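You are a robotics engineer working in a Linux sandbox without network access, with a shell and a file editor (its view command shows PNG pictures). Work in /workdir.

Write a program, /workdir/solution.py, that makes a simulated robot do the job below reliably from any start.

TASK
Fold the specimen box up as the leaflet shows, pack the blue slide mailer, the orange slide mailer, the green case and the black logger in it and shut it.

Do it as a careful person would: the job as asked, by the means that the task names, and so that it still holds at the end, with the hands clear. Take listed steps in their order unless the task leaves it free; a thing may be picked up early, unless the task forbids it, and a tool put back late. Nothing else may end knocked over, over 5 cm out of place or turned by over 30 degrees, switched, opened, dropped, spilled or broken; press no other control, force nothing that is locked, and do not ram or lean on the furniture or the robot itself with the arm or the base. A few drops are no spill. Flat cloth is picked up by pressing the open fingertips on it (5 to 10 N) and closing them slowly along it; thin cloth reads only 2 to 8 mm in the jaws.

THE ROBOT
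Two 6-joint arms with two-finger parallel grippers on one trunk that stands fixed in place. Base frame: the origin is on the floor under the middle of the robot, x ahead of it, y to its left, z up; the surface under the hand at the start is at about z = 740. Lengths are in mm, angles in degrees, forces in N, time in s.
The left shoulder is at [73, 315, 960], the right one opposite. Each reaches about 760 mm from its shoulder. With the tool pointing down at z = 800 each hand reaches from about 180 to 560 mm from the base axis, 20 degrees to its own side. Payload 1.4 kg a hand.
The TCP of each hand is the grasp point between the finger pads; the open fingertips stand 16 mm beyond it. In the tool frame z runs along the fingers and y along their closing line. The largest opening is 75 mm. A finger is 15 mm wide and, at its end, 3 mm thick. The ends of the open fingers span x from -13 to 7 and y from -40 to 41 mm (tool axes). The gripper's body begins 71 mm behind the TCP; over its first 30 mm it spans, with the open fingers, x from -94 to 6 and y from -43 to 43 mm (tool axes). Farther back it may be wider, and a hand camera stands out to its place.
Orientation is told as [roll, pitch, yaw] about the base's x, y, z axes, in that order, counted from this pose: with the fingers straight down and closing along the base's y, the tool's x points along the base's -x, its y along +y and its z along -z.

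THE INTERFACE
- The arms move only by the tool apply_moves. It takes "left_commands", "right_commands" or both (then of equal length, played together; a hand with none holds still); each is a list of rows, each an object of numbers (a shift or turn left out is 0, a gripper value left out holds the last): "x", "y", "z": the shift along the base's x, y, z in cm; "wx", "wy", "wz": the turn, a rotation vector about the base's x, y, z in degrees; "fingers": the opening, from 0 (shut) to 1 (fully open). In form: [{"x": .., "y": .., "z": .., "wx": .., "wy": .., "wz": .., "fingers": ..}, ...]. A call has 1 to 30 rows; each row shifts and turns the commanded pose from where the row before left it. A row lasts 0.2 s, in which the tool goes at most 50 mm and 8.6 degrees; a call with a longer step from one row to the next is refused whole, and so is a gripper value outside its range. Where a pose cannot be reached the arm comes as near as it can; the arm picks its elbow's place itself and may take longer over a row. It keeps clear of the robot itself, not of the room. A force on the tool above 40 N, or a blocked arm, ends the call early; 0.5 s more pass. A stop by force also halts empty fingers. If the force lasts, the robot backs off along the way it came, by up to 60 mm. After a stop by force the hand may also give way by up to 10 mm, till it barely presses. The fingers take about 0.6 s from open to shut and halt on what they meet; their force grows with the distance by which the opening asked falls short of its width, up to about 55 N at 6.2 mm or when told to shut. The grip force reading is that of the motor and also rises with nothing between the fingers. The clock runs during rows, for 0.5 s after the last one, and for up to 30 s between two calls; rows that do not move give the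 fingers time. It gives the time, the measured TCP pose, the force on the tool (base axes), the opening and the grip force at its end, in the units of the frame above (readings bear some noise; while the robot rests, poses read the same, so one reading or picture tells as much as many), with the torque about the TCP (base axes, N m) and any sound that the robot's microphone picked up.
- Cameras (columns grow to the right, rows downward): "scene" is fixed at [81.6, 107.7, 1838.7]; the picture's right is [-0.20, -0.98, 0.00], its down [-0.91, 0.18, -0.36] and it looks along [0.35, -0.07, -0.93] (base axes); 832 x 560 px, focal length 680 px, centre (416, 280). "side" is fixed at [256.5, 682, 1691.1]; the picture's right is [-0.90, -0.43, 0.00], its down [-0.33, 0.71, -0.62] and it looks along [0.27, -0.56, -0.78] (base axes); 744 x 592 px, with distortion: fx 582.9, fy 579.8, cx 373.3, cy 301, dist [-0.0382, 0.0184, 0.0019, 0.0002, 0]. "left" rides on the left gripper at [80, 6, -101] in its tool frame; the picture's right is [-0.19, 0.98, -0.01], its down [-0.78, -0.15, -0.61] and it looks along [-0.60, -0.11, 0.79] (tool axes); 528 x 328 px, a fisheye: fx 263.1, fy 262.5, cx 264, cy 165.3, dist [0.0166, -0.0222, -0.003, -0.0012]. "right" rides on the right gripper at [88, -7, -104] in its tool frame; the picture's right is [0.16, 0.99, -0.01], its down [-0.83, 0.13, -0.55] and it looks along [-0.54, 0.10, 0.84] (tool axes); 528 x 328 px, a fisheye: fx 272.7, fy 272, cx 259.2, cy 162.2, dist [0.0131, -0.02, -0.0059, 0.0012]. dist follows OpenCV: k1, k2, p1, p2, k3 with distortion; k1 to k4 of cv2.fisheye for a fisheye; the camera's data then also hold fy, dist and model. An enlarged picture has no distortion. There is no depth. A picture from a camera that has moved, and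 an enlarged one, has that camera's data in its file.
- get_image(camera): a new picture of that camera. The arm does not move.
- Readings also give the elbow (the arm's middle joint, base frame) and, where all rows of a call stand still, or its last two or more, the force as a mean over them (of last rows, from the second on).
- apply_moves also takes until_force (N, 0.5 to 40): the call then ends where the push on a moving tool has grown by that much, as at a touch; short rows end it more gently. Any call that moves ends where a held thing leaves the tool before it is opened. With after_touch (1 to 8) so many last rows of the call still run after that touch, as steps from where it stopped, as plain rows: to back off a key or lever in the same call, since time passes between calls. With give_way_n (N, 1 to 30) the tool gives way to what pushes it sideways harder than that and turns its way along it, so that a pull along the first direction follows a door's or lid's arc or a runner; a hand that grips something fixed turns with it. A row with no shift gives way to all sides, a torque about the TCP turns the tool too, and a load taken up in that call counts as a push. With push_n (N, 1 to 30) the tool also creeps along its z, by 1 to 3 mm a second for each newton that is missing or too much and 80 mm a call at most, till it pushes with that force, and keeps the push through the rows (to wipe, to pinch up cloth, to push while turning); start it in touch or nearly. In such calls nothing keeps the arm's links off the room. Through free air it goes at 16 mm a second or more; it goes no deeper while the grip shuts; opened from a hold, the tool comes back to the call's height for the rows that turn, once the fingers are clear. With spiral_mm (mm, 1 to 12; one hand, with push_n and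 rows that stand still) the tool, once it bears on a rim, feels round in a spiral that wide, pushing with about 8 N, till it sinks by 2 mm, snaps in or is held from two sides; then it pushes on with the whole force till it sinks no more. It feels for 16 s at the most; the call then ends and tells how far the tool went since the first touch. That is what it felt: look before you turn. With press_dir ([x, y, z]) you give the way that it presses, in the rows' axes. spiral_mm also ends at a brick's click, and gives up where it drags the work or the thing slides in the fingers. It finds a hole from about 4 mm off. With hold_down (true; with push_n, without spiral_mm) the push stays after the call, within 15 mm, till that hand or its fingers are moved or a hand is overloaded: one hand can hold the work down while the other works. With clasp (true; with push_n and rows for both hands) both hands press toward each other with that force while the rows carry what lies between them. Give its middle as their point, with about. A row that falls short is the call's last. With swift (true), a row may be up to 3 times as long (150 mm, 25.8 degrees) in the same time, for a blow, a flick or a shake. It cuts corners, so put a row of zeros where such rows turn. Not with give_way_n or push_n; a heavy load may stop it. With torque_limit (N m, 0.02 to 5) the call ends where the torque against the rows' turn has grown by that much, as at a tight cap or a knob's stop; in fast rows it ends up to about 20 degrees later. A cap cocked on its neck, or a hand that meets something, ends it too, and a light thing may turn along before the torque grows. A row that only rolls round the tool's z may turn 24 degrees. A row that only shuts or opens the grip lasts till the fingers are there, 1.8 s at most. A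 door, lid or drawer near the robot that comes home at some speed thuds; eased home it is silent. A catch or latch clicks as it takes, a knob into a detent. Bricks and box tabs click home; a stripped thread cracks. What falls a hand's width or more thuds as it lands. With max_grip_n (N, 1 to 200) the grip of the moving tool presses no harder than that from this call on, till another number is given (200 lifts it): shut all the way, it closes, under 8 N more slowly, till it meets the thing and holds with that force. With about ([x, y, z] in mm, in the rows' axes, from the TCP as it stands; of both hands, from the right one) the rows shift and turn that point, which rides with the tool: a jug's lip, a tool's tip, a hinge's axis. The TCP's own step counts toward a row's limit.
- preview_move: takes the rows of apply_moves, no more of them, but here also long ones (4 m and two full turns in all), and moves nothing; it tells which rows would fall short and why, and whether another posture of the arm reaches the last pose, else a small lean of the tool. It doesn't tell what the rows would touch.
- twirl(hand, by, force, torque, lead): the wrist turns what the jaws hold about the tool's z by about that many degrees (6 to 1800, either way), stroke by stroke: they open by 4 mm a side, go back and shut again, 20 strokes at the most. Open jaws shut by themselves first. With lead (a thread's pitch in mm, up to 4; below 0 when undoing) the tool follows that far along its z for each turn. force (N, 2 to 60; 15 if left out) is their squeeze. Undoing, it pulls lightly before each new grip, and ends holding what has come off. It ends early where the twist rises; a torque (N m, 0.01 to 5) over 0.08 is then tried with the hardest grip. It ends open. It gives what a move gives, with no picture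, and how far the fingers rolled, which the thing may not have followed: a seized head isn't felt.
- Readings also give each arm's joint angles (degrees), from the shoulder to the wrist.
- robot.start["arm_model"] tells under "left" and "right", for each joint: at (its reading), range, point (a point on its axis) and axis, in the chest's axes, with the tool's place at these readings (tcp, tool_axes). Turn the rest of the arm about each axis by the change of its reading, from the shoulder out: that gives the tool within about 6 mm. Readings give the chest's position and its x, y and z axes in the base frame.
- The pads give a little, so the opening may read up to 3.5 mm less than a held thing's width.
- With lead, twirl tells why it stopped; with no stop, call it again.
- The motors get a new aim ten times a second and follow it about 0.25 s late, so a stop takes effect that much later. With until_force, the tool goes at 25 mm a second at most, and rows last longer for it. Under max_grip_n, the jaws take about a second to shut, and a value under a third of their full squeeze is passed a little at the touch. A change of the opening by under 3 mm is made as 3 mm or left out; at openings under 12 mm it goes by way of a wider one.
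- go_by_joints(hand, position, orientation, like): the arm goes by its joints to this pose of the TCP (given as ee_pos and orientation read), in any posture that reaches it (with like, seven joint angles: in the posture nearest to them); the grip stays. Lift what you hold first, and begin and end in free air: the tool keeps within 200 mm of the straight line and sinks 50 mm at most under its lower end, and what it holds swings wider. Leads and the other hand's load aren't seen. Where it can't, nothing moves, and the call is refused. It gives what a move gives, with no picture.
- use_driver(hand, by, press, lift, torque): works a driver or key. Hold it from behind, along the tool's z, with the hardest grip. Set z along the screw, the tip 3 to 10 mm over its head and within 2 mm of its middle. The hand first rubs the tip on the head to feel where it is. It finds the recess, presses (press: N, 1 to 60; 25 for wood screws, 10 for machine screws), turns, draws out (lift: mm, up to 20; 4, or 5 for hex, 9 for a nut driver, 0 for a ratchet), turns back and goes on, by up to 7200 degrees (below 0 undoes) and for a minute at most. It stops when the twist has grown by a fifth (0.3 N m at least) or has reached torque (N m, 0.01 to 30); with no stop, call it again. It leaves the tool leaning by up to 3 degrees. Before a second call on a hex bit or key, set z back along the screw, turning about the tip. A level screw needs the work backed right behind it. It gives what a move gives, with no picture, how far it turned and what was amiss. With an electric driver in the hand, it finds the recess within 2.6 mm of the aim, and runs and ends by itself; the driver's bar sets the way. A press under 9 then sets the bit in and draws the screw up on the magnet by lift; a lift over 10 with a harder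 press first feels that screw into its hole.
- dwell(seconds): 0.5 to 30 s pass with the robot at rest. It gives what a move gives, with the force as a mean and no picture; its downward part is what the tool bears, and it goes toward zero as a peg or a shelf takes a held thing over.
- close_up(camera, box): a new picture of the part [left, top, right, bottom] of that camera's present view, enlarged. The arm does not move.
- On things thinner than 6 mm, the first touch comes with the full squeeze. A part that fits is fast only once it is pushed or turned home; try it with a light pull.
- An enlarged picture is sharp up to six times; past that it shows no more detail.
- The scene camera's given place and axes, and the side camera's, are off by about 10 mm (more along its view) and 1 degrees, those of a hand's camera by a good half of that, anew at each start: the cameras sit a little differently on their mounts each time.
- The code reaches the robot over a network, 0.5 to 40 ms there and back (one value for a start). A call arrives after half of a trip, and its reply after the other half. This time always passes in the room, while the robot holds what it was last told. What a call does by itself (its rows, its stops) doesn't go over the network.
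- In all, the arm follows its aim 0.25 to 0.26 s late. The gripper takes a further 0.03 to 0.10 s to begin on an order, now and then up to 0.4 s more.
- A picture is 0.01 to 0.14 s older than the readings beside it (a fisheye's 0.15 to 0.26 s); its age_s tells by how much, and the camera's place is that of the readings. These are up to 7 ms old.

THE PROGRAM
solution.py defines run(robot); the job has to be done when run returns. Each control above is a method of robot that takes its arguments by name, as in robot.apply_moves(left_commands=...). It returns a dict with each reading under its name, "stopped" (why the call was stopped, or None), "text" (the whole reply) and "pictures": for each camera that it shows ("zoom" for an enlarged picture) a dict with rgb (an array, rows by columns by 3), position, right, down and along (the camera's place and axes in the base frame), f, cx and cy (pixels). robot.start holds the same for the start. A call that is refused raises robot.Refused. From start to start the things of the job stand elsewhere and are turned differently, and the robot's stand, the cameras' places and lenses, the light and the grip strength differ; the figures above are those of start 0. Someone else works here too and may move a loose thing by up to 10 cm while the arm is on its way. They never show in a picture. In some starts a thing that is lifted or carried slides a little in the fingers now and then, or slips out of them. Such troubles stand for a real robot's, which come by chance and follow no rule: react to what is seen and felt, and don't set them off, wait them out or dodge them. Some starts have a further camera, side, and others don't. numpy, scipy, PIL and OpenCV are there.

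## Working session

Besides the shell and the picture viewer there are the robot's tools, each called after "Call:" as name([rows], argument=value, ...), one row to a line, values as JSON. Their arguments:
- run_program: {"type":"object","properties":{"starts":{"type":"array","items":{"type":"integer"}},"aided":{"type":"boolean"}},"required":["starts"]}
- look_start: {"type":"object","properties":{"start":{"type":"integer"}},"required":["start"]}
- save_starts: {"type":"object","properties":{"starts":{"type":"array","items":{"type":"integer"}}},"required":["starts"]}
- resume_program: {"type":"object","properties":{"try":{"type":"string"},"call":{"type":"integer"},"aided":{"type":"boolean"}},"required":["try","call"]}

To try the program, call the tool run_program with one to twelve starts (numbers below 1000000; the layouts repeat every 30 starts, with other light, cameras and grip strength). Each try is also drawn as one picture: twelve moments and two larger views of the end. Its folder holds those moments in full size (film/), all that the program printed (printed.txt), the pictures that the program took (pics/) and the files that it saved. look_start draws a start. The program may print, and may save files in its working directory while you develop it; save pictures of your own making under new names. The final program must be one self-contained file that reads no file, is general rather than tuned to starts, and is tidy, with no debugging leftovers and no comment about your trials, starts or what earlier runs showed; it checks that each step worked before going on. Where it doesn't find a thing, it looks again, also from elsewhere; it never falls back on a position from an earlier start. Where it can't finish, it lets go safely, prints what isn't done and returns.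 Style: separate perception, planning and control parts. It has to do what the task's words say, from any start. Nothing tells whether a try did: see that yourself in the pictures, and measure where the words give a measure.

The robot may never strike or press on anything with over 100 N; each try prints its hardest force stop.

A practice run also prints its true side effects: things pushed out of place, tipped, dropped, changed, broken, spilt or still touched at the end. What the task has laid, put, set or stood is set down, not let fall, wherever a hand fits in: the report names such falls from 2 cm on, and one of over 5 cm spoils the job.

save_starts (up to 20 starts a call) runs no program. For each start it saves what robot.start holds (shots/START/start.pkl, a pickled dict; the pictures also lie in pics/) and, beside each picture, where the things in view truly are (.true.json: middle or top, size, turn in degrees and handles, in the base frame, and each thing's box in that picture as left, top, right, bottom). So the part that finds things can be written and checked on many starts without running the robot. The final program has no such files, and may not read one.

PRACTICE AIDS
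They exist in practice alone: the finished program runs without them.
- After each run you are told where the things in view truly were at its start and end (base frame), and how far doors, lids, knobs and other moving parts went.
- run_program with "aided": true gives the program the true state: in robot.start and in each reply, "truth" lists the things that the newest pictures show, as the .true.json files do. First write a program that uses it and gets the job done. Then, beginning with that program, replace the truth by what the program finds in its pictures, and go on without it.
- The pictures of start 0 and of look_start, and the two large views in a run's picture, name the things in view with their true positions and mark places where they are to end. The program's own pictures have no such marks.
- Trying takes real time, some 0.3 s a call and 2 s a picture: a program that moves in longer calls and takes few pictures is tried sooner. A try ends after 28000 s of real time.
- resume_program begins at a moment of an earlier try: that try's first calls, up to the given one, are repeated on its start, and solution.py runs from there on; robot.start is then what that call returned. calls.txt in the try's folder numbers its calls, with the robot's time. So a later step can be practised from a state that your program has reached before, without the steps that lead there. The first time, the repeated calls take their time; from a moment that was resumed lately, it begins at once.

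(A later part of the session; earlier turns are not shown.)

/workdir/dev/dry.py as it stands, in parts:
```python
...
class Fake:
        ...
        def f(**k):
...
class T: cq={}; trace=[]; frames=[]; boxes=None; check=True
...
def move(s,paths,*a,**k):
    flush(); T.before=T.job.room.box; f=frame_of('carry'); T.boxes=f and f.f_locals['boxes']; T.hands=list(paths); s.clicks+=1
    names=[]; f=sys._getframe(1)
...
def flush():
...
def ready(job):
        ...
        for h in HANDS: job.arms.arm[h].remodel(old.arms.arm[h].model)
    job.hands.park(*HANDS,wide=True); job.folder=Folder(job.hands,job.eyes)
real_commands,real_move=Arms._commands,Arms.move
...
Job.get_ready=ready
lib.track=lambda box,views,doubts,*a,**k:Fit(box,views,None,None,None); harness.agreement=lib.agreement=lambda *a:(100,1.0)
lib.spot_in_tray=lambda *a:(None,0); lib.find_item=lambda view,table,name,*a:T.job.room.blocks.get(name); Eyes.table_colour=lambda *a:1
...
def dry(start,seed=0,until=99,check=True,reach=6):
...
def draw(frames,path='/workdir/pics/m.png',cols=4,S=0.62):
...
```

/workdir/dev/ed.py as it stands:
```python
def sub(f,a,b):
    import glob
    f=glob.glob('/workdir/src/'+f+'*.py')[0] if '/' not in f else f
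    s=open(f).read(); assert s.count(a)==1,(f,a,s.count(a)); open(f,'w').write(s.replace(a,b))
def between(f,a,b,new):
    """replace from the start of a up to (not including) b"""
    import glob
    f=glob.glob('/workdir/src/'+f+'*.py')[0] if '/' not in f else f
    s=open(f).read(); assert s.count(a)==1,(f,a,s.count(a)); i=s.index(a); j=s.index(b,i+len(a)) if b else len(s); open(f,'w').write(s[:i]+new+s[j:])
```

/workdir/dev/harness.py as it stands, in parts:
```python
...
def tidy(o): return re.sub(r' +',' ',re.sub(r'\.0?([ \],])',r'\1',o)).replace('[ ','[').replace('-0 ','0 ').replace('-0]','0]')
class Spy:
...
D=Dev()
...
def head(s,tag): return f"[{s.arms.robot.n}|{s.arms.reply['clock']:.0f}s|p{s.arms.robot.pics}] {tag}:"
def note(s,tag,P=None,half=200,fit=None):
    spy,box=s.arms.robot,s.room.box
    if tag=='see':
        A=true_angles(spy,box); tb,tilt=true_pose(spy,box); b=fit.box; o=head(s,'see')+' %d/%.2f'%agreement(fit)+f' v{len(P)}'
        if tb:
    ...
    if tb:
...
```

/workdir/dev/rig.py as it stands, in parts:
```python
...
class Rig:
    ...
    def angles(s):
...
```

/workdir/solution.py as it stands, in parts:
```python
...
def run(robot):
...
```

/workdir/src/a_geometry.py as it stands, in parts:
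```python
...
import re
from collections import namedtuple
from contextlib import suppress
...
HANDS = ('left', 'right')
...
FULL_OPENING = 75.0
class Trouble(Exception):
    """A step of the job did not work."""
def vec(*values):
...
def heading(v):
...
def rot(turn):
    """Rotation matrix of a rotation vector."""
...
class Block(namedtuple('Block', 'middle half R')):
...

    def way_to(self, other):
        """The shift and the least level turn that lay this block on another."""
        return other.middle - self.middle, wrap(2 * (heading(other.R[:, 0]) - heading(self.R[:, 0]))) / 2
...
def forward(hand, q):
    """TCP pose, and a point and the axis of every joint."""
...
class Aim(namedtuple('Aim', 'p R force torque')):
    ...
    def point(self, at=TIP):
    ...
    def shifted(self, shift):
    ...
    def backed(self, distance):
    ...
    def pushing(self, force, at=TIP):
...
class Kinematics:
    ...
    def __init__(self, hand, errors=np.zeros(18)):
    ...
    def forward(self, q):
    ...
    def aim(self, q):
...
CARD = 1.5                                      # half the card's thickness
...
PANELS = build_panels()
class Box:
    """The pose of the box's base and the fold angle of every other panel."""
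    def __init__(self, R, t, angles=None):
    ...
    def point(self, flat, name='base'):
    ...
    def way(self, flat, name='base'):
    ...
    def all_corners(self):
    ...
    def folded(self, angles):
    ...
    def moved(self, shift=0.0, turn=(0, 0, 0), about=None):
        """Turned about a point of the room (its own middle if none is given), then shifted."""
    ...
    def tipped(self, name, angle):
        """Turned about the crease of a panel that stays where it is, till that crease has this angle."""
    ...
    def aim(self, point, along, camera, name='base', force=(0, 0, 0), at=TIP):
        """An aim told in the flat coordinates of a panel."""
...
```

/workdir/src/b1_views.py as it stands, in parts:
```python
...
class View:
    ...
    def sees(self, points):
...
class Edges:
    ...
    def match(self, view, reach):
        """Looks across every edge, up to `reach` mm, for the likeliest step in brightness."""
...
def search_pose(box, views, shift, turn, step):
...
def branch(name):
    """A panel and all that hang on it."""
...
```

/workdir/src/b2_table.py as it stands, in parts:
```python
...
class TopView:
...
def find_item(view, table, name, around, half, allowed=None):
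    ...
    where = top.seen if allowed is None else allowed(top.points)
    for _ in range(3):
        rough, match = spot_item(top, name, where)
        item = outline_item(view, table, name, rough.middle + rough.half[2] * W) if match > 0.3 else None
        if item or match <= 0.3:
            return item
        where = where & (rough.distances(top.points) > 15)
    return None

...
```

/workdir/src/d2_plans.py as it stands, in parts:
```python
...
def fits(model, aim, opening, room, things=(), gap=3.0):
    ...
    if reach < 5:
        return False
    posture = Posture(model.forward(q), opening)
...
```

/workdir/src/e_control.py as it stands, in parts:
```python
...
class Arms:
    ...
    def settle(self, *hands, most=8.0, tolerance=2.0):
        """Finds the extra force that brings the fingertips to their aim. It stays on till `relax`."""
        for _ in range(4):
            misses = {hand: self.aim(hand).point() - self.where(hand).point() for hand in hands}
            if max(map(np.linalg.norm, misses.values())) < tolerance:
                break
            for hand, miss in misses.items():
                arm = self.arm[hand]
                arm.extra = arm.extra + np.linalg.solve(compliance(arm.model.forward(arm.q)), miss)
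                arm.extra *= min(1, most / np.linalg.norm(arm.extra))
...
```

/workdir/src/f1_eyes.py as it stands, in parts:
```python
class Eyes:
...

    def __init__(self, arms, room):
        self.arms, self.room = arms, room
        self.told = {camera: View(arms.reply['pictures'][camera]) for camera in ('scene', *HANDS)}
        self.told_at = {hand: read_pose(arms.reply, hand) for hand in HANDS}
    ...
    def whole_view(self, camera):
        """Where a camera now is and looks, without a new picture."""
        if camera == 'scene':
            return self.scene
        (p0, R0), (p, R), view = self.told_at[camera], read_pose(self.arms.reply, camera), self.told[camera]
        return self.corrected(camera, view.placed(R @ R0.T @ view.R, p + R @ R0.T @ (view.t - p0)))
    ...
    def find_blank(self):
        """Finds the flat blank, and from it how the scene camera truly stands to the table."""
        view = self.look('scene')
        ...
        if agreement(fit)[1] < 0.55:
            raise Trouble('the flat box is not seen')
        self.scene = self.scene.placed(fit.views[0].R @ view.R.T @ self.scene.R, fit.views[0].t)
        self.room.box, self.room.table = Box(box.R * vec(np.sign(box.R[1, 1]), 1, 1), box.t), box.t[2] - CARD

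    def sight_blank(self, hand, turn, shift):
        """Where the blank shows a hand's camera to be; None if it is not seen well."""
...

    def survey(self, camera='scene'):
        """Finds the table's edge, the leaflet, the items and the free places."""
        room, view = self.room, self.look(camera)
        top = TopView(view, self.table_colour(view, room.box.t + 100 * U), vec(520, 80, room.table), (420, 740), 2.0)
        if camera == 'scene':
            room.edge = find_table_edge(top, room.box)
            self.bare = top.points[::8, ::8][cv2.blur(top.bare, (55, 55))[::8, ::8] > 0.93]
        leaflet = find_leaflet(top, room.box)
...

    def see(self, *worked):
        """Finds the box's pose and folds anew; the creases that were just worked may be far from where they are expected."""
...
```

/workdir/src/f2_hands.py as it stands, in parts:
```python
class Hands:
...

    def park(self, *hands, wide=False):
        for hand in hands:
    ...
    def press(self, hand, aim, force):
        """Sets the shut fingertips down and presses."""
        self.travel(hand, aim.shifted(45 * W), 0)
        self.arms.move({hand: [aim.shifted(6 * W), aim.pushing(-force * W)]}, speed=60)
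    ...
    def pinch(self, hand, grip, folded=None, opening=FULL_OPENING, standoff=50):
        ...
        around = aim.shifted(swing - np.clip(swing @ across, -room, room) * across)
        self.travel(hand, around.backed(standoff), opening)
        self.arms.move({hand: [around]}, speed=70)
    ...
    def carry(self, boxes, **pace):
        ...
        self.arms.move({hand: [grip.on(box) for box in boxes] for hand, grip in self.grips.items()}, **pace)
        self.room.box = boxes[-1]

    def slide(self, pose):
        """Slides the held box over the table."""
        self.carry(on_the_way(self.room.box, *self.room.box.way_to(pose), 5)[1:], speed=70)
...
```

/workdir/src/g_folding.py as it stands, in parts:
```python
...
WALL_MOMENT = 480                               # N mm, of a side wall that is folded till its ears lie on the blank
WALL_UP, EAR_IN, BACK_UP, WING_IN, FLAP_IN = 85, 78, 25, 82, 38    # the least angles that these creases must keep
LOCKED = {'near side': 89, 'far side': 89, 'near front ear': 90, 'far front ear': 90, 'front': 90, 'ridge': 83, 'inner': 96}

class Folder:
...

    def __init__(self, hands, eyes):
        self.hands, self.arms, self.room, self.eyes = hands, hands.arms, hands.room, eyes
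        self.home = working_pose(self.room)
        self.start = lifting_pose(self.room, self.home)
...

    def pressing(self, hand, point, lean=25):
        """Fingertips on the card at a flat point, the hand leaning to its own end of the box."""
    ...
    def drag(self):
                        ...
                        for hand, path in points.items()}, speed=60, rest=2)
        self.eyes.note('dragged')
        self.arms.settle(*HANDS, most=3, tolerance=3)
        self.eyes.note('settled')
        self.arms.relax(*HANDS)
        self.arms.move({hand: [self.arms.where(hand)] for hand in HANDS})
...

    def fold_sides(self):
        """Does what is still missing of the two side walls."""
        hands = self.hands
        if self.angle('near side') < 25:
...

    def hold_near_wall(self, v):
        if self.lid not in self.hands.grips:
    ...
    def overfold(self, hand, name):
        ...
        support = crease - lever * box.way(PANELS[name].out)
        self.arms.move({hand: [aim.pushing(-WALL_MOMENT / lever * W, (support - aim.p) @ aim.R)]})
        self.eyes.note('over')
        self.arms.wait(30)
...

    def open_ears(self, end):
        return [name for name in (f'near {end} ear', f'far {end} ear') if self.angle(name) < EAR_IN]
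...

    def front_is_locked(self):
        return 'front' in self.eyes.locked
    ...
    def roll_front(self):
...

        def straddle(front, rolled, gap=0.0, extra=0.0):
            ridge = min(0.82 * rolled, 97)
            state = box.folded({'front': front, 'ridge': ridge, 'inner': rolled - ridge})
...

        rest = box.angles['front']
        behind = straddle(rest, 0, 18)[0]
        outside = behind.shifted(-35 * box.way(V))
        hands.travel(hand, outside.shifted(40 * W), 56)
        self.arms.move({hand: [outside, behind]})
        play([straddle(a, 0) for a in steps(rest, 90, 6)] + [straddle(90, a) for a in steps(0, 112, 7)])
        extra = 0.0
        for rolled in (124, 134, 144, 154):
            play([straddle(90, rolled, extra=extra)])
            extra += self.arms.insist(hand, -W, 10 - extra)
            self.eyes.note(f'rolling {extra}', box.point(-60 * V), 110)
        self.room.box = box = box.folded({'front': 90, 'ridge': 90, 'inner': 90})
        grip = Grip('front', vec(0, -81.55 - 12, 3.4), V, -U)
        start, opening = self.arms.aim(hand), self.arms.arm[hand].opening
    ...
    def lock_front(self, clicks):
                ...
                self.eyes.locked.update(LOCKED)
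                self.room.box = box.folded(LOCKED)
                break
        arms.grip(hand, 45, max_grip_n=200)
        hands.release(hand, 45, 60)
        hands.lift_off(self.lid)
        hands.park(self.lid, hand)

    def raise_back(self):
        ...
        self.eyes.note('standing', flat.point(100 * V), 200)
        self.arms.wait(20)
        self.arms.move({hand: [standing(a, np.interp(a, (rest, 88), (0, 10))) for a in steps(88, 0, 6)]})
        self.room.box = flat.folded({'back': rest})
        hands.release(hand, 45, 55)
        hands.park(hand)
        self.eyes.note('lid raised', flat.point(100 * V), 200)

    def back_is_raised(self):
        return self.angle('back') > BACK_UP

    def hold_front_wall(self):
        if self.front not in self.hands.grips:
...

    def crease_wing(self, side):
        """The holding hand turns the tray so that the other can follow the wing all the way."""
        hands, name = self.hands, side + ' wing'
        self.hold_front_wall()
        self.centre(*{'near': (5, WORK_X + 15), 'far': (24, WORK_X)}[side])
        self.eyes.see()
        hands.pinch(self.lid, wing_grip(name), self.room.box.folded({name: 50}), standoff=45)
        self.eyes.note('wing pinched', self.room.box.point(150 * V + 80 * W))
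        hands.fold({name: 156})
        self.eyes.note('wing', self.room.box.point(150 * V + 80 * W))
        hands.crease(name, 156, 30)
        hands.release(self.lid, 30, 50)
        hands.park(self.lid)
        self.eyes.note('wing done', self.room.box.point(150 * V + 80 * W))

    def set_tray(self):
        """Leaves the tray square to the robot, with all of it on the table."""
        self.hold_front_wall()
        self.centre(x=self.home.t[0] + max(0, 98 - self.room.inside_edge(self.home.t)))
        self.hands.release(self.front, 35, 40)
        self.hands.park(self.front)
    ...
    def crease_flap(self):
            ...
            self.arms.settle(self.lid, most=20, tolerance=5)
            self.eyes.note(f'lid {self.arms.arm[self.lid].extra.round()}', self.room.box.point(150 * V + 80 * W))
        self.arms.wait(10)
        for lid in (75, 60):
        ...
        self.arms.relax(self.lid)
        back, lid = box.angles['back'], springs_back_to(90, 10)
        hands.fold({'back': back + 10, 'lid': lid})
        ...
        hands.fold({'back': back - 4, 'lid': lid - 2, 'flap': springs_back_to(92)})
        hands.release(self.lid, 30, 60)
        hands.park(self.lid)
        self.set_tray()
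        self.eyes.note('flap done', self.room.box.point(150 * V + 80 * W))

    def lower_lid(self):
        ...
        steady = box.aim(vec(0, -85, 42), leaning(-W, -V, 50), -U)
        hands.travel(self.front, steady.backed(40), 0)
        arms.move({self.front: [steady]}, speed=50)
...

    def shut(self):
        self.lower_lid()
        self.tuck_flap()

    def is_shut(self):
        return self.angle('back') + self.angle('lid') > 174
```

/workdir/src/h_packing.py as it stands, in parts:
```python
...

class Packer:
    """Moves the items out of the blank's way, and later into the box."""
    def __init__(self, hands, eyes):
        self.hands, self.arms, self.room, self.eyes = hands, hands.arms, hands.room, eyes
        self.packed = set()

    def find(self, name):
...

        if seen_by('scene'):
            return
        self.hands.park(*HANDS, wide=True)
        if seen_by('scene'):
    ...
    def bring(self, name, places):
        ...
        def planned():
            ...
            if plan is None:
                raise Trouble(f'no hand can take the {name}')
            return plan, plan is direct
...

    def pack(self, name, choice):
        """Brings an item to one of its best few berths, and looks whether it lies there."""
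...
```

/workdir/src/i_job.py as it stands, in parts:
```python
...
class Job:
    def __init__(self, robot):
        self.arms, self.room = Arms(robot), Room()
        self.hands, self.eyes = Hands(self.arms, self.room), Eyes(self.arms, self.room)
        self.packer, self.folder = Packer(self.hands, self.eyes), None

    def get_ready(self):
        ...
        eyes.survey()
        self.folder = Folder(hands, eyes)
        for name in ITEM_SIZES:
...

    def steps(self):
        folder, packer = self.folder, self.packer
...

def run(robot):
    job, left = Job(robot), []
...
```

```bash
cd /workdir/dev; sed -n 1,40p ../src/a_geometry.py; cat > /tmp/e1.py <<'EOF'
from ed import *
# ---- eyes
between('f1','    def see(self',None,'''    def see(self, *worked, or_else=()):
        """Finds the box's pose and folds anew, near the expected state or one of some others.

        The creases that were just worked may be far from where they are expected.
        """
        room = self.room
        doubts = {name: 15 if name in worked else 3 for name in PANEL_NAMES[1:]
                  if name not in self.locked and (name in worked or room.box.angles[name])}
        guesses = [box.laid_on(room.table) for box in (room.box, *or_else)]
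        for _ in range(2):
            corners = np.vstack([box.all_corners() for box in guesses])
            cameras = ['scene'] + [hand for hand in HANDS if self.whole_view(hand).sees(corners).mean() > 0.25]
            views = [self.look(camera, corners) for camera in cameras]
            fit = max((track(box, views, doubts) for box in guesses), key=merit)
            self.note('see', views, doubts, fit)
            if agreement(fit)[1] > 0.42:
                room.box = fit.box.laid_on(room.table).folded({name: 0 for name in PANELS if abs(fit.box.angles[name]) < 6})
                return
            view = self.look('scene', corners, 130)
            guesses = [search_pose(box, [view], 130, 45, 7)[0] for box in guesses]
        raise Trouble('the box is not seen as expected')

    def check_box(self):
        """Makes sure that the box is still where it was last seen."""
        box = self.room.box
        fit = track(box, [self.look('scene', box.all_corners())], {})
        (count, share), (shift, turn) = agreement(fit), box.way_to(fit.box)
        self.note('check', count, share, fit)
        if count > 80 and (share < 0.35 or np.linalg.norm(shift) > 10 or abs(turn) > 5):
            raise Trouble('the box has moved')
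''')
sub('f1','''    def survey(self, camera='scene'):''','''    def survey(self):''')
sub('f1',"room, view = self.room, self.look(camera)","room, view = self.room, self.look('scene')")
sub('f1','''        if camera == 'scene':
            room.edge = find_table_edge(top, room.box)
            self.bare =''','''        room.edge = find_table_edge(top, room.box)
        self.bare =''')
sub('a_','''    def way_to(self, other):
        """The shift and the turn on the table''','''    def laid_on(self, table):
        """With its base flat on a table of this height."""
        R = rot((heading(self.R[:, 1]) - 90) * W) * vec(np.sign(np.linalg.det(self.R)), 1, 1)
        return Box(R, vec(*self.t[:2], table + CARD), self.angles)

    def way_to(self, other):
        """The shift and the turn on the table''')
# ---- hands
sub('f2','''    def __init__(self, arms, room):
        self.arms, self.room = arms, room
''','''    def __init__(self, eyes):
        self.arms, self.room, self.eyes = eyes.arms, eyes.room, eyes
''')
sub('f2','''    def park(self''','''    def approach(self, hand, aim, opening):
        """Like `travel`, to an aim near the box, which may have been moved meanwhile if no hand holds it."""
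        self.travel(hand, aim, opening)
        if not self.grips:
            self.eyes.check_box()

    def park(self''')
sub('f2',"self.travel(hand, aim.shifted(45 * W), 0)","self.approach(hand, aim.shifted(45 * W), 0)")
sub('f2',"self.travel(hand, around.backed(standoff), opening)","self.approach(hand, around.backed(standoff), opening)")
sub('f2','''        self.room.box = boxes[-1]
''','''        self.room.box = boxes[-1]
        if min(map(self.arms.width, self.grips)) < 0.5:
            raise Trouble('the card slipped out of the fingers')
''')
# ---- folding
sub('g_','''WALL_UP, EAR_IN, BACK_UP, WING_IN, FLAP_IN = 85, 78, 25, 82, 38    # the least angles that these creases must keep
''','''KEPT = {'side': 86.5, 'ear': 80, 'back': 27, 'wing': 86, 'lid': 36, 'flap': 36}     # the least angles that creases must keep
SPRUNG = {'front': 52, 'ridge': 40, 'inner': 65}                # a rolled front wall whose tabs do not hold
''')
sub('g_','''    def __init__(self, hands, eyes):
        self.hands, self.arms, self.room, self.eyes = hands, hands.arms, hands.room, eyes
''','''    def __init__(self, hands):
        self.hands, self.arms, self.room, self.eyes = hands, hands.arms, hands.room, hands.eyes
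        self.tries = Counter()                  # how often each crease has been worked
''')
sub('g_','''    def pressing(self''','''    def is_folded(self, *names):
        """Whether these creases keep angle enough. Each further try at one lowers the demand a little."""
        return all(self.angle(name) >= KEPT[name.split()[-1]] - 1.5 * (self.tries[name] - 1) for name in names)

    def pressing(self''')
between('g_','    def fold_sides(','    def hold_near_wall','''    def fetch(self):
        """Brings a box with its side walls up back to the working pose, if it has left it."""
        shift, turn = self.room.box.way_to(self.home)
        if abs(shift[0]) > 16 or abs(shift[1]) > 30 or abs(turn) > 8:
            self.hold_near_wall(0)
            self.centre()
            self.hands.park(self.lid)
            self.eyes.see()

    def fold_sides(self):
        """Does what is still missing of the two side walls."""
        if self.angle('near side') < 25:
            if not self.is_placed():
                return self.drag()
            self.raise_blank()
            self.lower_blank()
            self.crease_near_wall()
        elif not self.is_folded('near side'):
            self.hold_near_wall(0)
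            self.crease_near_wall()
        if not self.is_folded('far side'):
            self.hold_near_wall(0)
            self.crease_far_wall()
        return self.hands.park(*HANDS)

''')
sub('g_','''        self.arms.move({hand: [aim.pushing(-WALL_MOMENT / lever * W, (support - aim.p) @ aim.R)]})
''','''        moment = WALL_MOMENT * (1.3 if self.tries[name] else 1)
        self.tries[name] += 1
        self.arms.move({hand: [aim.pushing(-moment / lever * W, (support - aim.p) @ aim.R)]})
''')
between('g_','    def open_ears(','    def front_is_locked','''    def fold_ears(self, *names):
        hands = self.hands
        worker, holder, v = (self.front, self.lid, 200) if 'front' in names[0] else (self.lid, self.front, -165)
        self.fetch()
        hands.press(holder, self.pressing(holder, v * V, 25), 10)
        for name in [name for name in names if not self.is_folded(name)]:
            self.eyes.see()
            wall, before = PANELS[name].parent, self.room.box
            hands.pinch(worker, ear_grip(name, 8), before.folded({name: max(15, self.angle(name)), wall: 89}), opening=65, standoff=35)
            hands.crease(name, 158, 30 if self.tries[name] else 14)
            self.tries[name] += 1
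            hands.fold({wall: 95})
            hands.release(worker, 20, 35)
            self.room.box = self.room.box.folded({wall: before.angles[wall]})
            self.eyes.note('ear done')
        hands.lift_off(holder)
        hands.park(worker, holder)

    def fold_front(self):
        if self.angle('front') < 30:
            self.raise_front()
        self.fetch()
        clicks = self.arms.clicks
        self.roll_front()
        self.lock_front(clicks)

''')
sub('g_','''        def straddle(front, rolled, gap=0.0, extra=0.0):
''','''        def straddle(front, rolled, gap=0.0, extra=0.0, box=box):
''')
between('g_',"        rest = box.angles['front']\n","        extra = 0.0\n",'''        rest = box.angles['front']
        if box.angles['ridge'] + box.angles['inner'] < 50:
            behind = straddle(rest, 0, 18)[0]
            outside = behind.shifted(-35 * box.way(V))
            hands.travel(hand, outside.shifted(40 * W), 56)
            self.arms.move({hand: [outside, behind]})
            play([straddle(a, 0) for a in steps(rest, 90, 6)] + [straddle(90, a) for a in steps(0, 112, 7)])
        else:
            moves = [straddle(90, 112, box=box.folded({'front': 0}).tipped('front', 90 - a)) for a in steps(rest - 12, 90, 6)]
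            hands.travel(hand, moves[0][0].pushing(0 * W).backed(45), moves[0][1])
            self.arms.move({hand: [moves[0][0].pushing(0 * W)]}, speed=50)
            play(moves[1:])
''')
sub('g_','''                self.room.box = box.folded(LOCKED)
                break
''','''                break
''')
sub('g_','''        hands.release(hand, 45, 60)
        hands.lift_off(self.lid)''','''        hands.release(hand, 45, 60)
        self.room.box = box.folded(LOCKED if self.front_is_locked() else SPRUNG)
        hands.lift_off(self.lid)''')
sub('g_','''        self.arms.wait(20)
        self.arms.move({hand: [standing''','''        self.arms.wait(20)
        self.tries['back'] += 1
        self.arms.move({hand: [standing''')
sub('g_','''    def back_is_raised(self):
        return self.angle('back') > BACK_UP

''','')
sub('g_','''    def crease_wing(self, side):''','''    def crease_wing(self, name):''')
sub('g_',"hands, name = self.hands, side + ' wing'","hands = self.hands")
sub('g_',"{'near': (5, WORK_X + 15), 'far': (24, WORK_X)}[side]","{'near wing': (5, WORK_X + 15), 'far wing': (24, WORK_X)}[name]")
sub('g_','''        hands.fold({name: 156})
        self.eyes.note('wing', self.room.box.point(150 * V + 80 * W))
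        hands.crease(name, 156, 30)
''','''        hands.crease(name, 161 if self.tries[name] else 156, 30)
        self.tries[name] += 1
''')
sub('g_','''    def set_tray(self):
        """Leaves the tray square to the robot, with all of it on the table."""
        self.hold_front_wall()
        self.centre(x=self.home.t[0] + max(0, 98 - self.room.inside_edge(self.home.t)))
''','''    def set_tray(self, forward=0.0):
        """Leaves the tray square to the robot, with all of it on the table."""
        self.hold_front_wall()
        place = self.home.moved(-forward * self.home.way(V))
        self.hands.slide(place.moved(max(0, 98 - self.room.inside_edge(place.t)) * U))
''')
sub('g_','''        hands.release(self.lid, 30, 60)
''','''        self.tries.update(('lid', 'flap'))
        hands.release(self.lid, 30, 60)
''')
sub('g_',"hands.travel(self.front, steady.backed(40), 0)","hands.approach(self.front, steady.backed(40), 0)")
between('g_','    def shut(self)',None,'''    def shut(self):
        if not self.tray_is_set():
            self.set_tray()
        self.lower_lid()
        self.tuck_flap()
        sprung = [self.room.box.folded({'back': back, 'lid': 55, 'flap': 55}) for back in (50, 82)]
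        self.eyes.see('back', 'lid', 'flap', or_else=sprung)

    def is_shut(self):
        """The lid stays down by itself only if it and its wings are between the walls, and the flap bears on the front wall from inside."""
        return self.angle('back') + self.angle('lid') > 174 and self.angle('flap') > 70
''')
# ---- packing
sub('h_','''    def __init__(self, hands, eyes):
        self.hands, self.arms, self.room, self.eyes = hands, hands.arms, hands.room, eyes
''','''    def __init__(self, hands):
        self.hands, self.arms, self.room, self.eyes = hands, hands.arms, hands.room, hands.eyes
''')
sub('h_',"raise Trouble(f'no hand can take the {name}')","raise OutOfReach(f'no hand can take the {name}')")
sub('h_','''class Packer:''','''class OutOfReach(Trouble):
    """No hand can get at an item."""


class Packer:''')
sub('h_',"        self.packed = set()\n","        self.packed, self.tries = set(), Counter()\n")
between('h_','    def pack(self',None,'''    def pack(self, name):
        """Brings an item to one of its best berths, less choosy with each try, and looks whether it lies there."""
        self.tries[name] += 1
        if self.bring(name, lambda name: berths(self.room, name)[:6 * self.tries[name]]):
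            hand = min(HANDS, key=lambda hand: np.linalg.norm(self.arms.aim(hand).p - self.room.box.t))
            self.arms.grip(hand, FULL_OPENING)
            if not self.eyes.check_item(name, (hand, 'scene')):
                self.find(name)
            if self.is_inside(name):
                self.packed.add(name)
''')
sub('h_','''        if seen_by('scene'):
            return
        for hand''','''        if seen_by('scene') or name in self.room.blocks and self.eyes.check_item(name, ['scene']):
            return
        for hand''')
# ---- job
sub('i_','''        self.hands, self.eyes = Hands(self.arms, self.room), Eyes(self.arms, self.room)
        self.packer, self.folder = Packer(self.hands, self.eyes), None
''','''        self.eyes = Eyes(self.arms, self.room)
        self.hands = Hands(self.eyes)
        self.packer, self.folder = Packer(self.hands), None
''')
sub('i_','''        for _ in range(3):
            eyes.find_blank()
            eyes.survey()
            if self.calibrate():
                break
        else:
            raise Trouble('the hands\\' cameras do not find the flat box')''','''        for _ in range(4):
            if eyes.find_blank():
                eyes.survey()
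                if self.calibrate():
                    break
        else:
            raise Trouble('the cameras do not find the flat box')''')
sub('f1','''        """Finds the flat blank, and from it how the scene camera truly stands to the table."""''','''        """Looks for the flat blank, which shows how the scene camera truly stands to the table. Tells whether it is found."""''')
sub('f1',"            raise Trouble('the flat box is not seen')","            return False")
sub('f1',"box.t), box.t[2] - CARD\n","box.t), box.t[2] - CARD\n        return True\n")
sub('i_',"Folder(hands, eyes)","Folder(hands)")
between('i_','    def steps(self)','def run(','''    def pack(self, name):
        """If the lid is in the way to an item, the tray is slid forward."""
        try:
            self.packer.pack(name)
        except OutOfReach:
            self.folder.set_tray(110 if self.folder.tray_is_set() else 0)

    def steps(self):
        def folding(what, act, *names, also=(), tries=4):
            return Step(what, act, partial(folder.is_folded, *names), (*names, *also), tries)

        folder = self.folder
        ears = {end: (f'near {end} ear', f'far {end} ear') for end in ('front', 'back')}
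        yield Step('bring the blank into reach', self.place_blank, self.blank_is_placed, tries=14)
        yield folding('fold up the side walls', folder.fold_sides, 'near side', 'far side', also=ears['front'] + ears['back'], tries=9)
        for end, names in ears.items():
            yield folding(f'fold in the {end} ears', partial(folder.fold_ears, *names), *names)
        yield Step('roll and lock the front wall', folder.fold_front, folder.front_is_locked, branch('front'))
        yield folding('raise the back wall and the lid', folder.raise_back, 'back')
        for name in ('near wing', 'far wing'):
            yield folding(f'fold in the {name}', partial(folder.crease_wing, name), name)
        yield Step('set the tray ready for packing', folder.set_tray, folder.tray_is_set)
        for name in BERTHS:
            yield Step(f'pack the {name}', partial(self.pack, name), partial(self.packer.is_packed, name), tries=10)
        yield folding('fold in the flap', folder.crease_flap, 'lid', 'flap', also=['back'])
        yield Step('shut the lid', folder.shut, folder.is_shut)

    def achieve(self, step):
        """Works at a step till the pictures show that it is done."""
        for _ in range(step.tries):
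            if step.is_done():
                return
            before = self.room.box
            try:
                step.act()
                self.eyes.see(*step.creases)
            except Trouble as trouble:
                print(f'Trying to {step.what}: {trouble}.')
                self.eyes.note('trouble')
                self.hands.let_go()
                self.eyes.see(*step.creases, or_else=[before.folded({name: LOCKED[name] for name in self.eyes.locked})])
        if not step.is_done():
            raise Trouble('several tries did not work')


''')
sub('h_','''    def pack(self, name):''','''    def is_packed(self, name):
        return name in self.packed

    def pack(self, name):''')
sub('/workdir/dev/dry.py',"Folder(job.hands,job.eyes)","Folder(job.hands)")
sub('/workdir/dev/dry.py',"harness.agreement=","lib.merit=lambda f:0; harness.agreement=")
sub('/workdir/dev/harness.py',"    if tag=='see':\n","""    if tag=='check':
        sh,tu=box.way_to(fit.box)
        if half<.5 or np.linalg.norm(sh)>4 or abs(tu)>2: print(tidy(head(s,tag)+f' {P}/{half:.2f} {sh[:2].round()} {tu:.0f}'))
        return
    if tag=='see':
""")
sub('a_',"from collections import namedtuple","from collections import Counter, namedtuple")
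EOF
python3 - < /tmp/e1.py; python3 dry.py 8 1 | tail -40 | cut -c1-170
```

```text
"""Folds the specimen box, packs the four items into it and shuts it.

Parts: geometry (arm and box models), perception, planning, control and the job itself.
Lengths are in mm, angles in degrees, forces in N.
"""
import copy
import re
from collections import namedtuple
from contextlib import suppress
from functools import partial

import cv2
import numpy as np
from scipy.ndimage import map_coordinates
from scipy.optimize import least_squares

# ======================================================================================
# Geometry: vectors, arm model
# ======================================================================================

HANDS = ('left', 'right')
SIDE = {'left': 1, 'right': -1}
U, V, W = np.eye(3)
TIP = np.array([0, 0, 17.0])                    # end of the shut fingers, tool frame
WRIST = np.array([-44.0, 0, -166.3])            # wrist centre, tool frame
UPPER_ARM, FOREARM, WRIST_LINK, ELBOW_CRANK = 264.0, 252.2, 74.0, 13.76
JOINT_LOW = np.array([-148, -88, 2, -88, 2, -118.0])
JOINT_HIGH = np.array([173, 118, 175, 88, 178, 118.0])
JOINT_STIFFNESS = np.array([80, 80, 80, 10, 10, 10.0])      # N m / rad
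FULL_OPENING = 75.0


class Trouble(Exception):
    """A step of the job did not work."""


def vec(*values):
    return np.array(values, float)


# 8/1 892s
  ! 121 carry:84<fold:98<crease:102 | r flap -19 
  ! 122 carry:84<fold:98<crease:104 | r flap -11 
  ! 128 carry:84<fold:98<crease:102 | r flap -19 
  ! 129 carry:84<fold:98<crease:104 | r flap -11 
  ! 186 carry:84<fold:98<crease_flap:389 | arms -2 fore/j5
== DONE
```

```bash
cd /workdir/dev; cat dryall sum warn.py | head -40; python3 - <<'EOF'
from ed import *
sub('/workdir/dev/dry.py',"s.clicks+=1","s.clicks+=not(os.environ.get('NOCLICK') and T.job.room.box.angles['ridge'] in(0,90) and not getattr(T,'sprung',0)); T.sprung=getattr(T,'sprung',0) or T.job.room.box.angles['ridge']==40")
EOF
NOCLICK=1 python3 dry.py 8 1 5 | cut -c1-170; NOCLICK=1 python3 dry.py 2 2 5 | cut -c1-170; ./dryall 3 99; ./sum;  python3 warn.py -1 'crease.* flap$' | cut -c1-170 | head -40
```

```text
#!/bin/bash
# dryall SEED UNTIL starts...
cd /workdir/dev; s=$1; u=$2; shift 2; mkdir -p /tmp/dry; rm -f /tmp/dry/*.txt
printf "%s\n" ${@:-$(seq 0 29)} | OMP_NUM_THREADS=1 OPENBLAS_NUM_THREADS=1 xargs -P2 -I{} sh -c "python3 dry.py {} \$(( $s>0 ? $s*100+{} : 0 )) $u > /tmp/dry/{}.txt 2>&1"
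#!/bin/bash
cd /tmp/dry; for f in $(ls -v *.txt); do grep -v '^  !' $f | grep -v '^ *~*\^*~*$' | grep -v '^  File\|^Traceback\|^    ' | uniq -c | cut -c7-170 | sed 's/^1 //' | tr '\n' ';'; echo; done
"""worst clearance warnings over /tmp/dry"""
import glob,re,collections,sys
W=collections.defaultdict(dict)
for f in glob.glob('/tmp/dry/*.txt'):
    s=int(f.split('/')[-1][:-4])
    for l in open(f):
        if l.startswith('  !'):
            tag,rest=l.split('|'); tag=tag.split()[2]
            for it in rest.split(', '):
                m=re.match(r'\s*(?:[lr] )?([A-Za-z ]+?) (-?\d+) ?(.*)',it); k=(tag,m[1]+(' '+m[3].strip() if '/' in m[3] else '')); W[k][s]=min(W[k].get(s,0),int(m[2]))
for k,v in sorted(W.items()):
    if min(v.values())<=int(sys.argv[1]) and not re.search(sys.argv[2] if len(sys.argv)>2 else '^$',k[0]+' '+k[1]): print(*k,len(v),' '.join(f'{s}:{x}' for s,x in sorted(v.items(),key=lambda t:t[1])[:5]))
# 8/1 560s

# 2/2 517s

# 0/300 889s;== DONE;
# 1/301 895s;== DONE;
# 2/302 914s;== DONE;
# 3/303 967s;== DONE;
# 4/304 898s;== DONE;
# 5/305 937s;== DONE;
# 6/306 939s;== DONE;
# 7/307 941s;== DONE;
# 8/308 900s;== DONE;
# 9/309 916s;Trying to fold in the flap: the right hand has no way to [ 260. -420.  935.].;== DONE;
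# 10/310 933s;== DONE;
# 11/311 954s;Trying to fold in the flap: the right hand has no way to [ 260. -420.  935.].;== DONE;
# 12/312 949s;== DONE;
# 13/313 902s;== DONE;
# 14/314 939s;Trying to fold in the flap: the right hand has no way to [ 260. -420.  935.].;== DONE;
# 15/315 897s;== DONE;
# 16/316 971s;== DONE;
# 17/317 892s;== DONE;
# 18/318 934s;== DONE;
# 19/319 933s;== DONE;
# 20/320 908s;== DONE;
# 21/321 966s;== DONE;
# 22/322 934s;== DONE;
# 23/323 922s;== DONE;
# 24/324 940s;== DONE;
# 25/325 951s;== DONE;
# 26/326 927s;== DONE;
# 27/327 908s;== DONE;
# 28/328 896s;== DONE;
# 29/329 955s;== DONE;
carry:84<fold:98<crease_flap:387 NC cuff/j5 1 25:-1
carry:84<fold:98<crease_flap:389 CC cuff/j5 2 25:-11 24:-4
carry:84<fold:98<crease_flap:389 CN cuff/j5 2 25:-11 24:-5
carry:84<fold:98<crease_flap:389 NC cuff/j5 2 25:-13 24:-6
carry:84<fold:98<crease_flap:389 arms fore/j5 21 3:-9 15:-6 19:-6 22:-6 28:-6
carry:84<fold:98<crease_flap:389 arms j5/fore 6 2:-6 12:-6 13:-4 1:-3 16:-2
drag:50<place_blank:59<achieve:98 box leaflet 1 29:-2
drag:57<place_blank:59<achieve:98 box leaflet 1 29:-2
let_go:42<achieve:103<go:105 arms fore/j5 1 14:-1
let_go:48<achieve:103<go:105 arms fore/j5 1 14:-1
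lock_front:299<fold_front:216<achieve:98 CN j5/body 5 24:-7 21:-3 25:-1 6:-1 4:0
lock_front:299<fold_front:216<achieve:98 arms j5/j5 1 23:-1
lock_front:299<fold_front:216<achieve:98 arms j5/j5b 1 13:-1
lock_front:299<fold_front:216<achieve:98 arms j5b/j5 4 25:-1 27:0 10:0 7:0
pinch:75<crease_wing:346<achieve:98 Cplate 6 23:-16 2:-13 14:-13 1:-5 10:-2
pinch:76<crease_wing:346<achieve:98 Cplate 3 23:-7 14:-4 2:-3
raise_blank:123<fold_sides:76<achieve:98 Cplate 1 20:-9
release:108<crease_flap:391<achieve:98 arms fore/j5 4 3:-3 14:-1 28:0 20:0
release:109<crease_flap:391<achieve:98 arms fore/j5 13 3:-5 28:-3 22:-2 14:-2 20:-2
release:109<crease_flap:391<achieve:98 arms j5/fore 2 12:-2 2:-1
set_down:100<transfer:88<bring:60 Cplate 3 6:-3 15:-1 25:-1
set_down:100<transfer:88<bring:60 box leaflet 1 29:-2
set_down:101<transfer:88<bring:60 Cplate 3 6:-3 15:-2 25:-2
set_down:101<transfer:88<bring:60 box leaflet 1 29:-2
set_down:104<transfer:88<bring:60 Cplate 1 25:-2
set_down:104<transfer:88<bring:60 box leaflet 1 29:-2
set_down:105<transfer:88<bring:60 Cplate 3 6:-2 15:-1 25:0
set_down:105<transfer:88<bring:60 box leaflet 1 29:-2
transfer:76<bring:60<clear_the_way:113 box leaflet 1 29:-2
transfer:77<bring:60<clear_the_way:113 box leaflet 1 29:-2
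transfer:78<bring:60<clear_the_way:113 box leaflet 1 29:-2
transfer:84<bring:60<clear_the_way:113 box leaflet 1 29:-2
```

```bash
cd /workdir/dev; sed -n 385,393p ../src/g_folding.py; cat > /tmp/d.py <<'EOF'
from dry import *
dry(3,303)
F=[f for f in T.frames if 'crease_flap' in f[0]]
print([f[0] for f in F])
draw([f for f in F if re.search('flap:38[79]',f[0])]+[F[-2]]+[f for f in T.frames if 'pinch:76<crease_wing' in f[0]][:1],cols=4)
EOF
python3 - < /tmp/d.py | tail -8 | cut -c1-200
```

```text
        self.eyes.note('eased', self.room.box.point(150 * V + 80 * W))
        hands.fold({'back': back - 12, 'lid': lid - 10, 'flap': 20})
        hands.fold({'flap': 92})
        self.eyes.note('flap', self.room.box.point(150 * V + 80 * W))
        hands.fold({'back': back - 4, 'lid': lid - 2, 'flap': springs_back_to(92)})
        self.tries.update(('lid', 'flap'))
        hands.release(self.lid, 30, 60)
        hands.park(self.lid)
        self.set_tray()
  ! 128 carry:84<fold:98<crease:104 | r flap -11 
  ! 134 carry:84<fold:98<crease:102 | r flap -19 
  ! 135 carry:84<fold:98<crease:104 | r flap -11 
  ! 195 carry:84<fold:98<crease_flap:389 | arms -9 fore/j5
  ! 196 release:108<crease_flap:391<achieve:98 | arms -3 fore/j5
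  ! 197 release:109<crease_flap:391<achieve:98 | arms -5 fore/j5
== DONE
['pinch:75<hold_front_wall:338<crease_flap:369', 'pinch:76<hold_front_wall:338<crease_flap:369', 'pinch:75<crease_flap:373<achieve:98', 'pinch:76<crease_flap:373<achieve:98', 'carry:84<fold:98<crease_
```

View /workdir/pics/m.png

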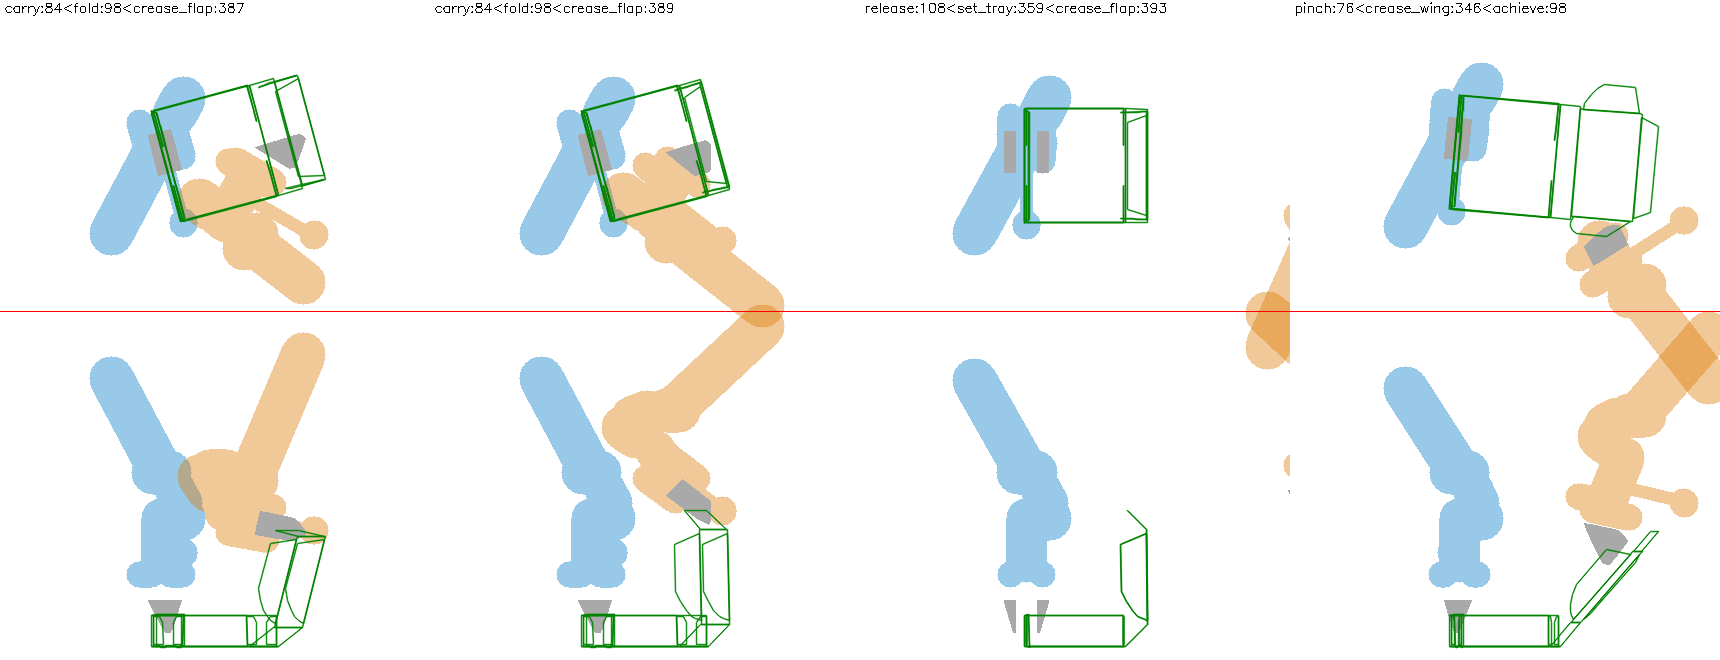

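```bash
cd /workdir/dev; python3 - <<'EOF'
from ed import *
between('g_',"        back, lid = box.angles['back'], springs_back_to(90, 10)","        self.tries.update","""        lid = springs_back_to(90, 10)
        hands.fold({'back': 45, 'lid': lid})
        hands.fold({'back': 23, 'lid': lid - 10, 'flap': 20})
        hands.fold({'flap': 94})
        self.eyes.note('flap', self.room.box.point(150 * V + 80 * W))
        hands.fold({'back': 29, 'lid': lid - 2, 'flap': springs_back_to(94)})
""")
sub('g_',"""        self.eyes.see()
        box = self.room.box
        hands.pinch(self.lid, FLAP_GRIP""","""        self.eyes.see()
        hands.pinch(self.lid, FLAP_GRIP""")
sub('g_',"flat.folded({'back': rest})","flat.folded({'back': rest - LID_SAG})")
sub('g_',"KEPT = {","LID_SAG = 12                                    # by how much the lid's weight lowers the back wall\nKEPT = {")
sub('g_',"""            self.eyes.note(f'lid {self.arms.arm[self.lid].extra.round()}', self.room.box.point(150 * V + 80 * W))
""","""        self.eyes.note(f'lid {self.arms.arm[self.lid].extra.round()}', self.room.box.point(150 * V + 80 * W))
""")
sub('g_',"        self.eyes.note('dragged')\n","")
sub('g_',"        self.eyes.note('settled')\n","")
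sub('g_',"        self.eyes.note('wing done', self.room.box.point(150 * V + 80 * W))\n","")
sub('g_',"        self.eyes.note('lid raised', flat.point(100 * V), 200)\n","")
sub('g_',"        self.eyes.note('flap done', self.room.box.point(150 * V + 80 * W))\n","")
EOF
./dryall 3 99; ./sum | grep -v 's;== DONE;$';  python3 warn.py -3 'crease.* flap$' | cut -c1-170 | head -40
```

```text
lock_front:298<fold_front:215<achieve:98 CN j5/body 5 24:-7 21:-3 25:-1 6:-1 4:0
pinch:75<crease_wing:344<achieve:98 Cplate 19 23:-32 2:-27 14:-25 19:-24 29:-21
pinch:75<crease_wing:344<achieve:98 plate 30 23:-9 28:-9 14:-9 2:-8 12:-8
pinch:76<crease_wing:344<achieve:98 Cplate 11 23:-23 2:-18 14:-16 19:-14 29:-11
raise_blank:122<fold_sides:75<achieve:98 Cplate 1 20:-9
set_down:100<transfer:88<bring:60 Cplate 3 6:-3 15:-1 25:-1
set_down:101<transfer:88<bring:60 Cplate 3 6:-3 15:-2 25:-2
transfer:76<bring:60<pack:124 flap 2 2:-7 0:-1
transfer:77<bring:60<pack:124 flap 1 2:-3
transfer:84<bring:60<pack:124 flap 2 2:-7 0:-2
```

```bash
cd /workdir/dev; cat > t36.py <<'EOF'
from dry import *
import contextlib
def trial(fn,start,seed,angles):
    T.start,T.seed,T.trace,T.frames,T.check,T.reach,T.cq=start,seed,[],[],True,4,{}; D.snaps=False
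    job=Job(Spy(Fake(start))); T.job=job; job.get_ready(); job.room.blocks={}; job.room.box=job.folder.home.folded(angles); job.eyes.locked=set(LOCKED); job.eyes.note=lambda *a:None
    o=io.StringIO()
    with contextlib.redirect_stdout(o):
        try: fn(job); flush()
        except Trouble as t: print('| FAIL -99')
    m={}
    for l in o.getvalue().split('\n'):
        if '|' in l:
            for it in l.split('|')[1].split(', '):
                r=re.match(r'\s*(?:[lr] )?([A-Za-z ]+?) (-?\d+)',it); m[r[1]]=min(m.get(r[1],0),int(r[2]))
    return m
def scan(fn,angles,starts=(23,2,14,19,29,24,25,3)):
    M={}
    for s in starts:
        for k,v in trial(fn,s,300+s,angles).items(): M.setdefault(k,[]).append(v)
    return {k:(len(v),min(v)) for k,v in M.items()}
TRAY={**LOCKED,'near back ear':90,'far back ear':90,'back':36}
if __name__=='__main__':
  for turn,x in((5,15),(5,40),(-3,15),(-3,35),(-10,15),(-10,30)):
    def fn(job):
        f=job.folder; c=f.centre; f.centre=lambda *a:c(turn,WORK_X+x); f.crease_wing('near wing')
    print(turn,x,scan(fn,TRAY))
EOF
python3 t36.py
```

```text
5 15 {'Cplate': (6, -33), 'plate': (8, -10), 'flap': (8, -19)}
5 40 {'Cplate': (5, -11), 'flap': (8, -19)}
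-3 15 {'FAIL': (8, -99)}
-3 35 {'FAIL': (8, -99)}
-10 15 {'FAIL': (8, -99)}
-10 30 {'FAIL': (8, -99)}
```

```bash
cd /workdir/dev; cat > /tmp/d.py <<'EOF'
from t36 import *
for turn,x in((5,50),(9,40),(9,55),(13,55),(13,70)):
    def fn(job):
        f=job.folder; c=f.centre; f.centre=lambda *a:c(turn,WORK_X+x); f.crease_wing('near wing')
    for back in (28,42): print(turn,x,back,scan(fn,{**TRAY,'back':back}))
for back in (28,42): print('far',back,scan(lambda job:job.folder.crease_wing('far wing'),{**TRAY,'back':back}))
EOF
python3 - < /tmp/d.py
```

```text
5 50 28 {'FAIL': (8, -99)}
5 50 42 {'flap': (8, -19)}
9 40 28 {'Cplate': (4, -34), 'plate': (6, -11), 'flap': (6, -19), 'reach': (1, -1), 'FAIL': (2, -99)}
9 40 42 {'Cplate': (5, -15), 'flap': (8, -19)}
9 55 28 {'Cplate': (4, -19), 'flap': (7, -19), 'FAIL': (1, -99)}
9 55 42 {'Cplate': (1, -1), 'flap': (8, -19)}
13 55 28 {'Cplate': (6, -32), 'reach': (5, -3), 'plate': (8, -11), 'flap': (8, -19)}
13 55 42 {'Cplate': (4, -10), 'flap': (8, -19)}
13 70 28 {'Cplate': (5, -17), 'flap': (8, -19), 'reach': (3, -2)}
13 70 42 {'flap': (8, -19), 'reach': (3, -2)}
far 28 {'FAIL': (6, -99), 'flap': (2, -19)}
far 42 {'flap': (8, -19)}
```

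```bash
cd /workdir/dev; grep -h -A3 "standing" ../runs/05*/out.txt | grep -o "see.*back=[0-9]*" | grep -o "back.*" | tr '\n' ' '; python3 - <<'EOF'
from ed import *
sub('g_',"(5, WORK_X + 15)","(8, WORK_X + 55)")
sub('g_',"""        hands.crease(name, 161 if self.tries[name] else 156, 30)
""","""        back, most = self.angle('back'), 161 if self.tries[name] else 156
        hands.fold({'back': 42, name: most})
        self.eyes.note('wing', self.room.box.point(150 * V + 80 * W))
        self.arms.wait(30)
        hands.fold({'back': back, name: springs_back_to(most, 30)})
""")
sub('g_',"        self.eyes.note('wing pinched', self.room.box.point(150 * V + 80 * W))\n","")
sub('g_',"self.room.box.folded({name: 50}), standoff=45)","self.room.box.folded({name: 50}), standoff=42)")
EOF
cat > /tmp/d.py <<'EOF'
from t36 import *
for w in('near','far'):
  for back in (28,35,45): print(w,back,scan(lambda job:job.folder.crease_wing(w+' wing'),{**TRAY,'back':back}))
  def again(job): job.folder.tries[w+' wing']=1; job.folder.crease_wing(w+' wing')
  print(w,'again',scan(again,{**TRAY,w+' wing':82}))
EOF
python3 - < /tmp/d.py
```

```text
back=36 back=36 back=34 back=36 back=36 back=36 back=36 near 28 {'Cplate': (3, -14), 'flap': (6, -19), 'FAIL': (2, -99)}
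near 35 {'Cplate': (3, -9), 'flap': (8, -19)}
near 45 {'flap': (8, -19)}
near again {'Cplate': (1, -4), 'flap': (8, -21)}
far 28 {'flap': (8, -19)}
far 35 {'flap': (8, -19)}
far 45 {'flap': (8, -19)}
far again {'flap': (8, -21)}
```

```bash
cd /workdir
dev/stub "D.tries={1:4,2:2,3:2,4:2,5:2,6:2,7:2,13:2,14:2}; go(robot)"; cd dev; python3 dry.py 2 5 | tail -3 | cut -c1-150
```

```text
  ! 159 transfer:77<bring:60<pack:124 | l flap -13 
  ! 161 transfer:84<bring:60<pack:124 | l flap -9 
== DONE
```

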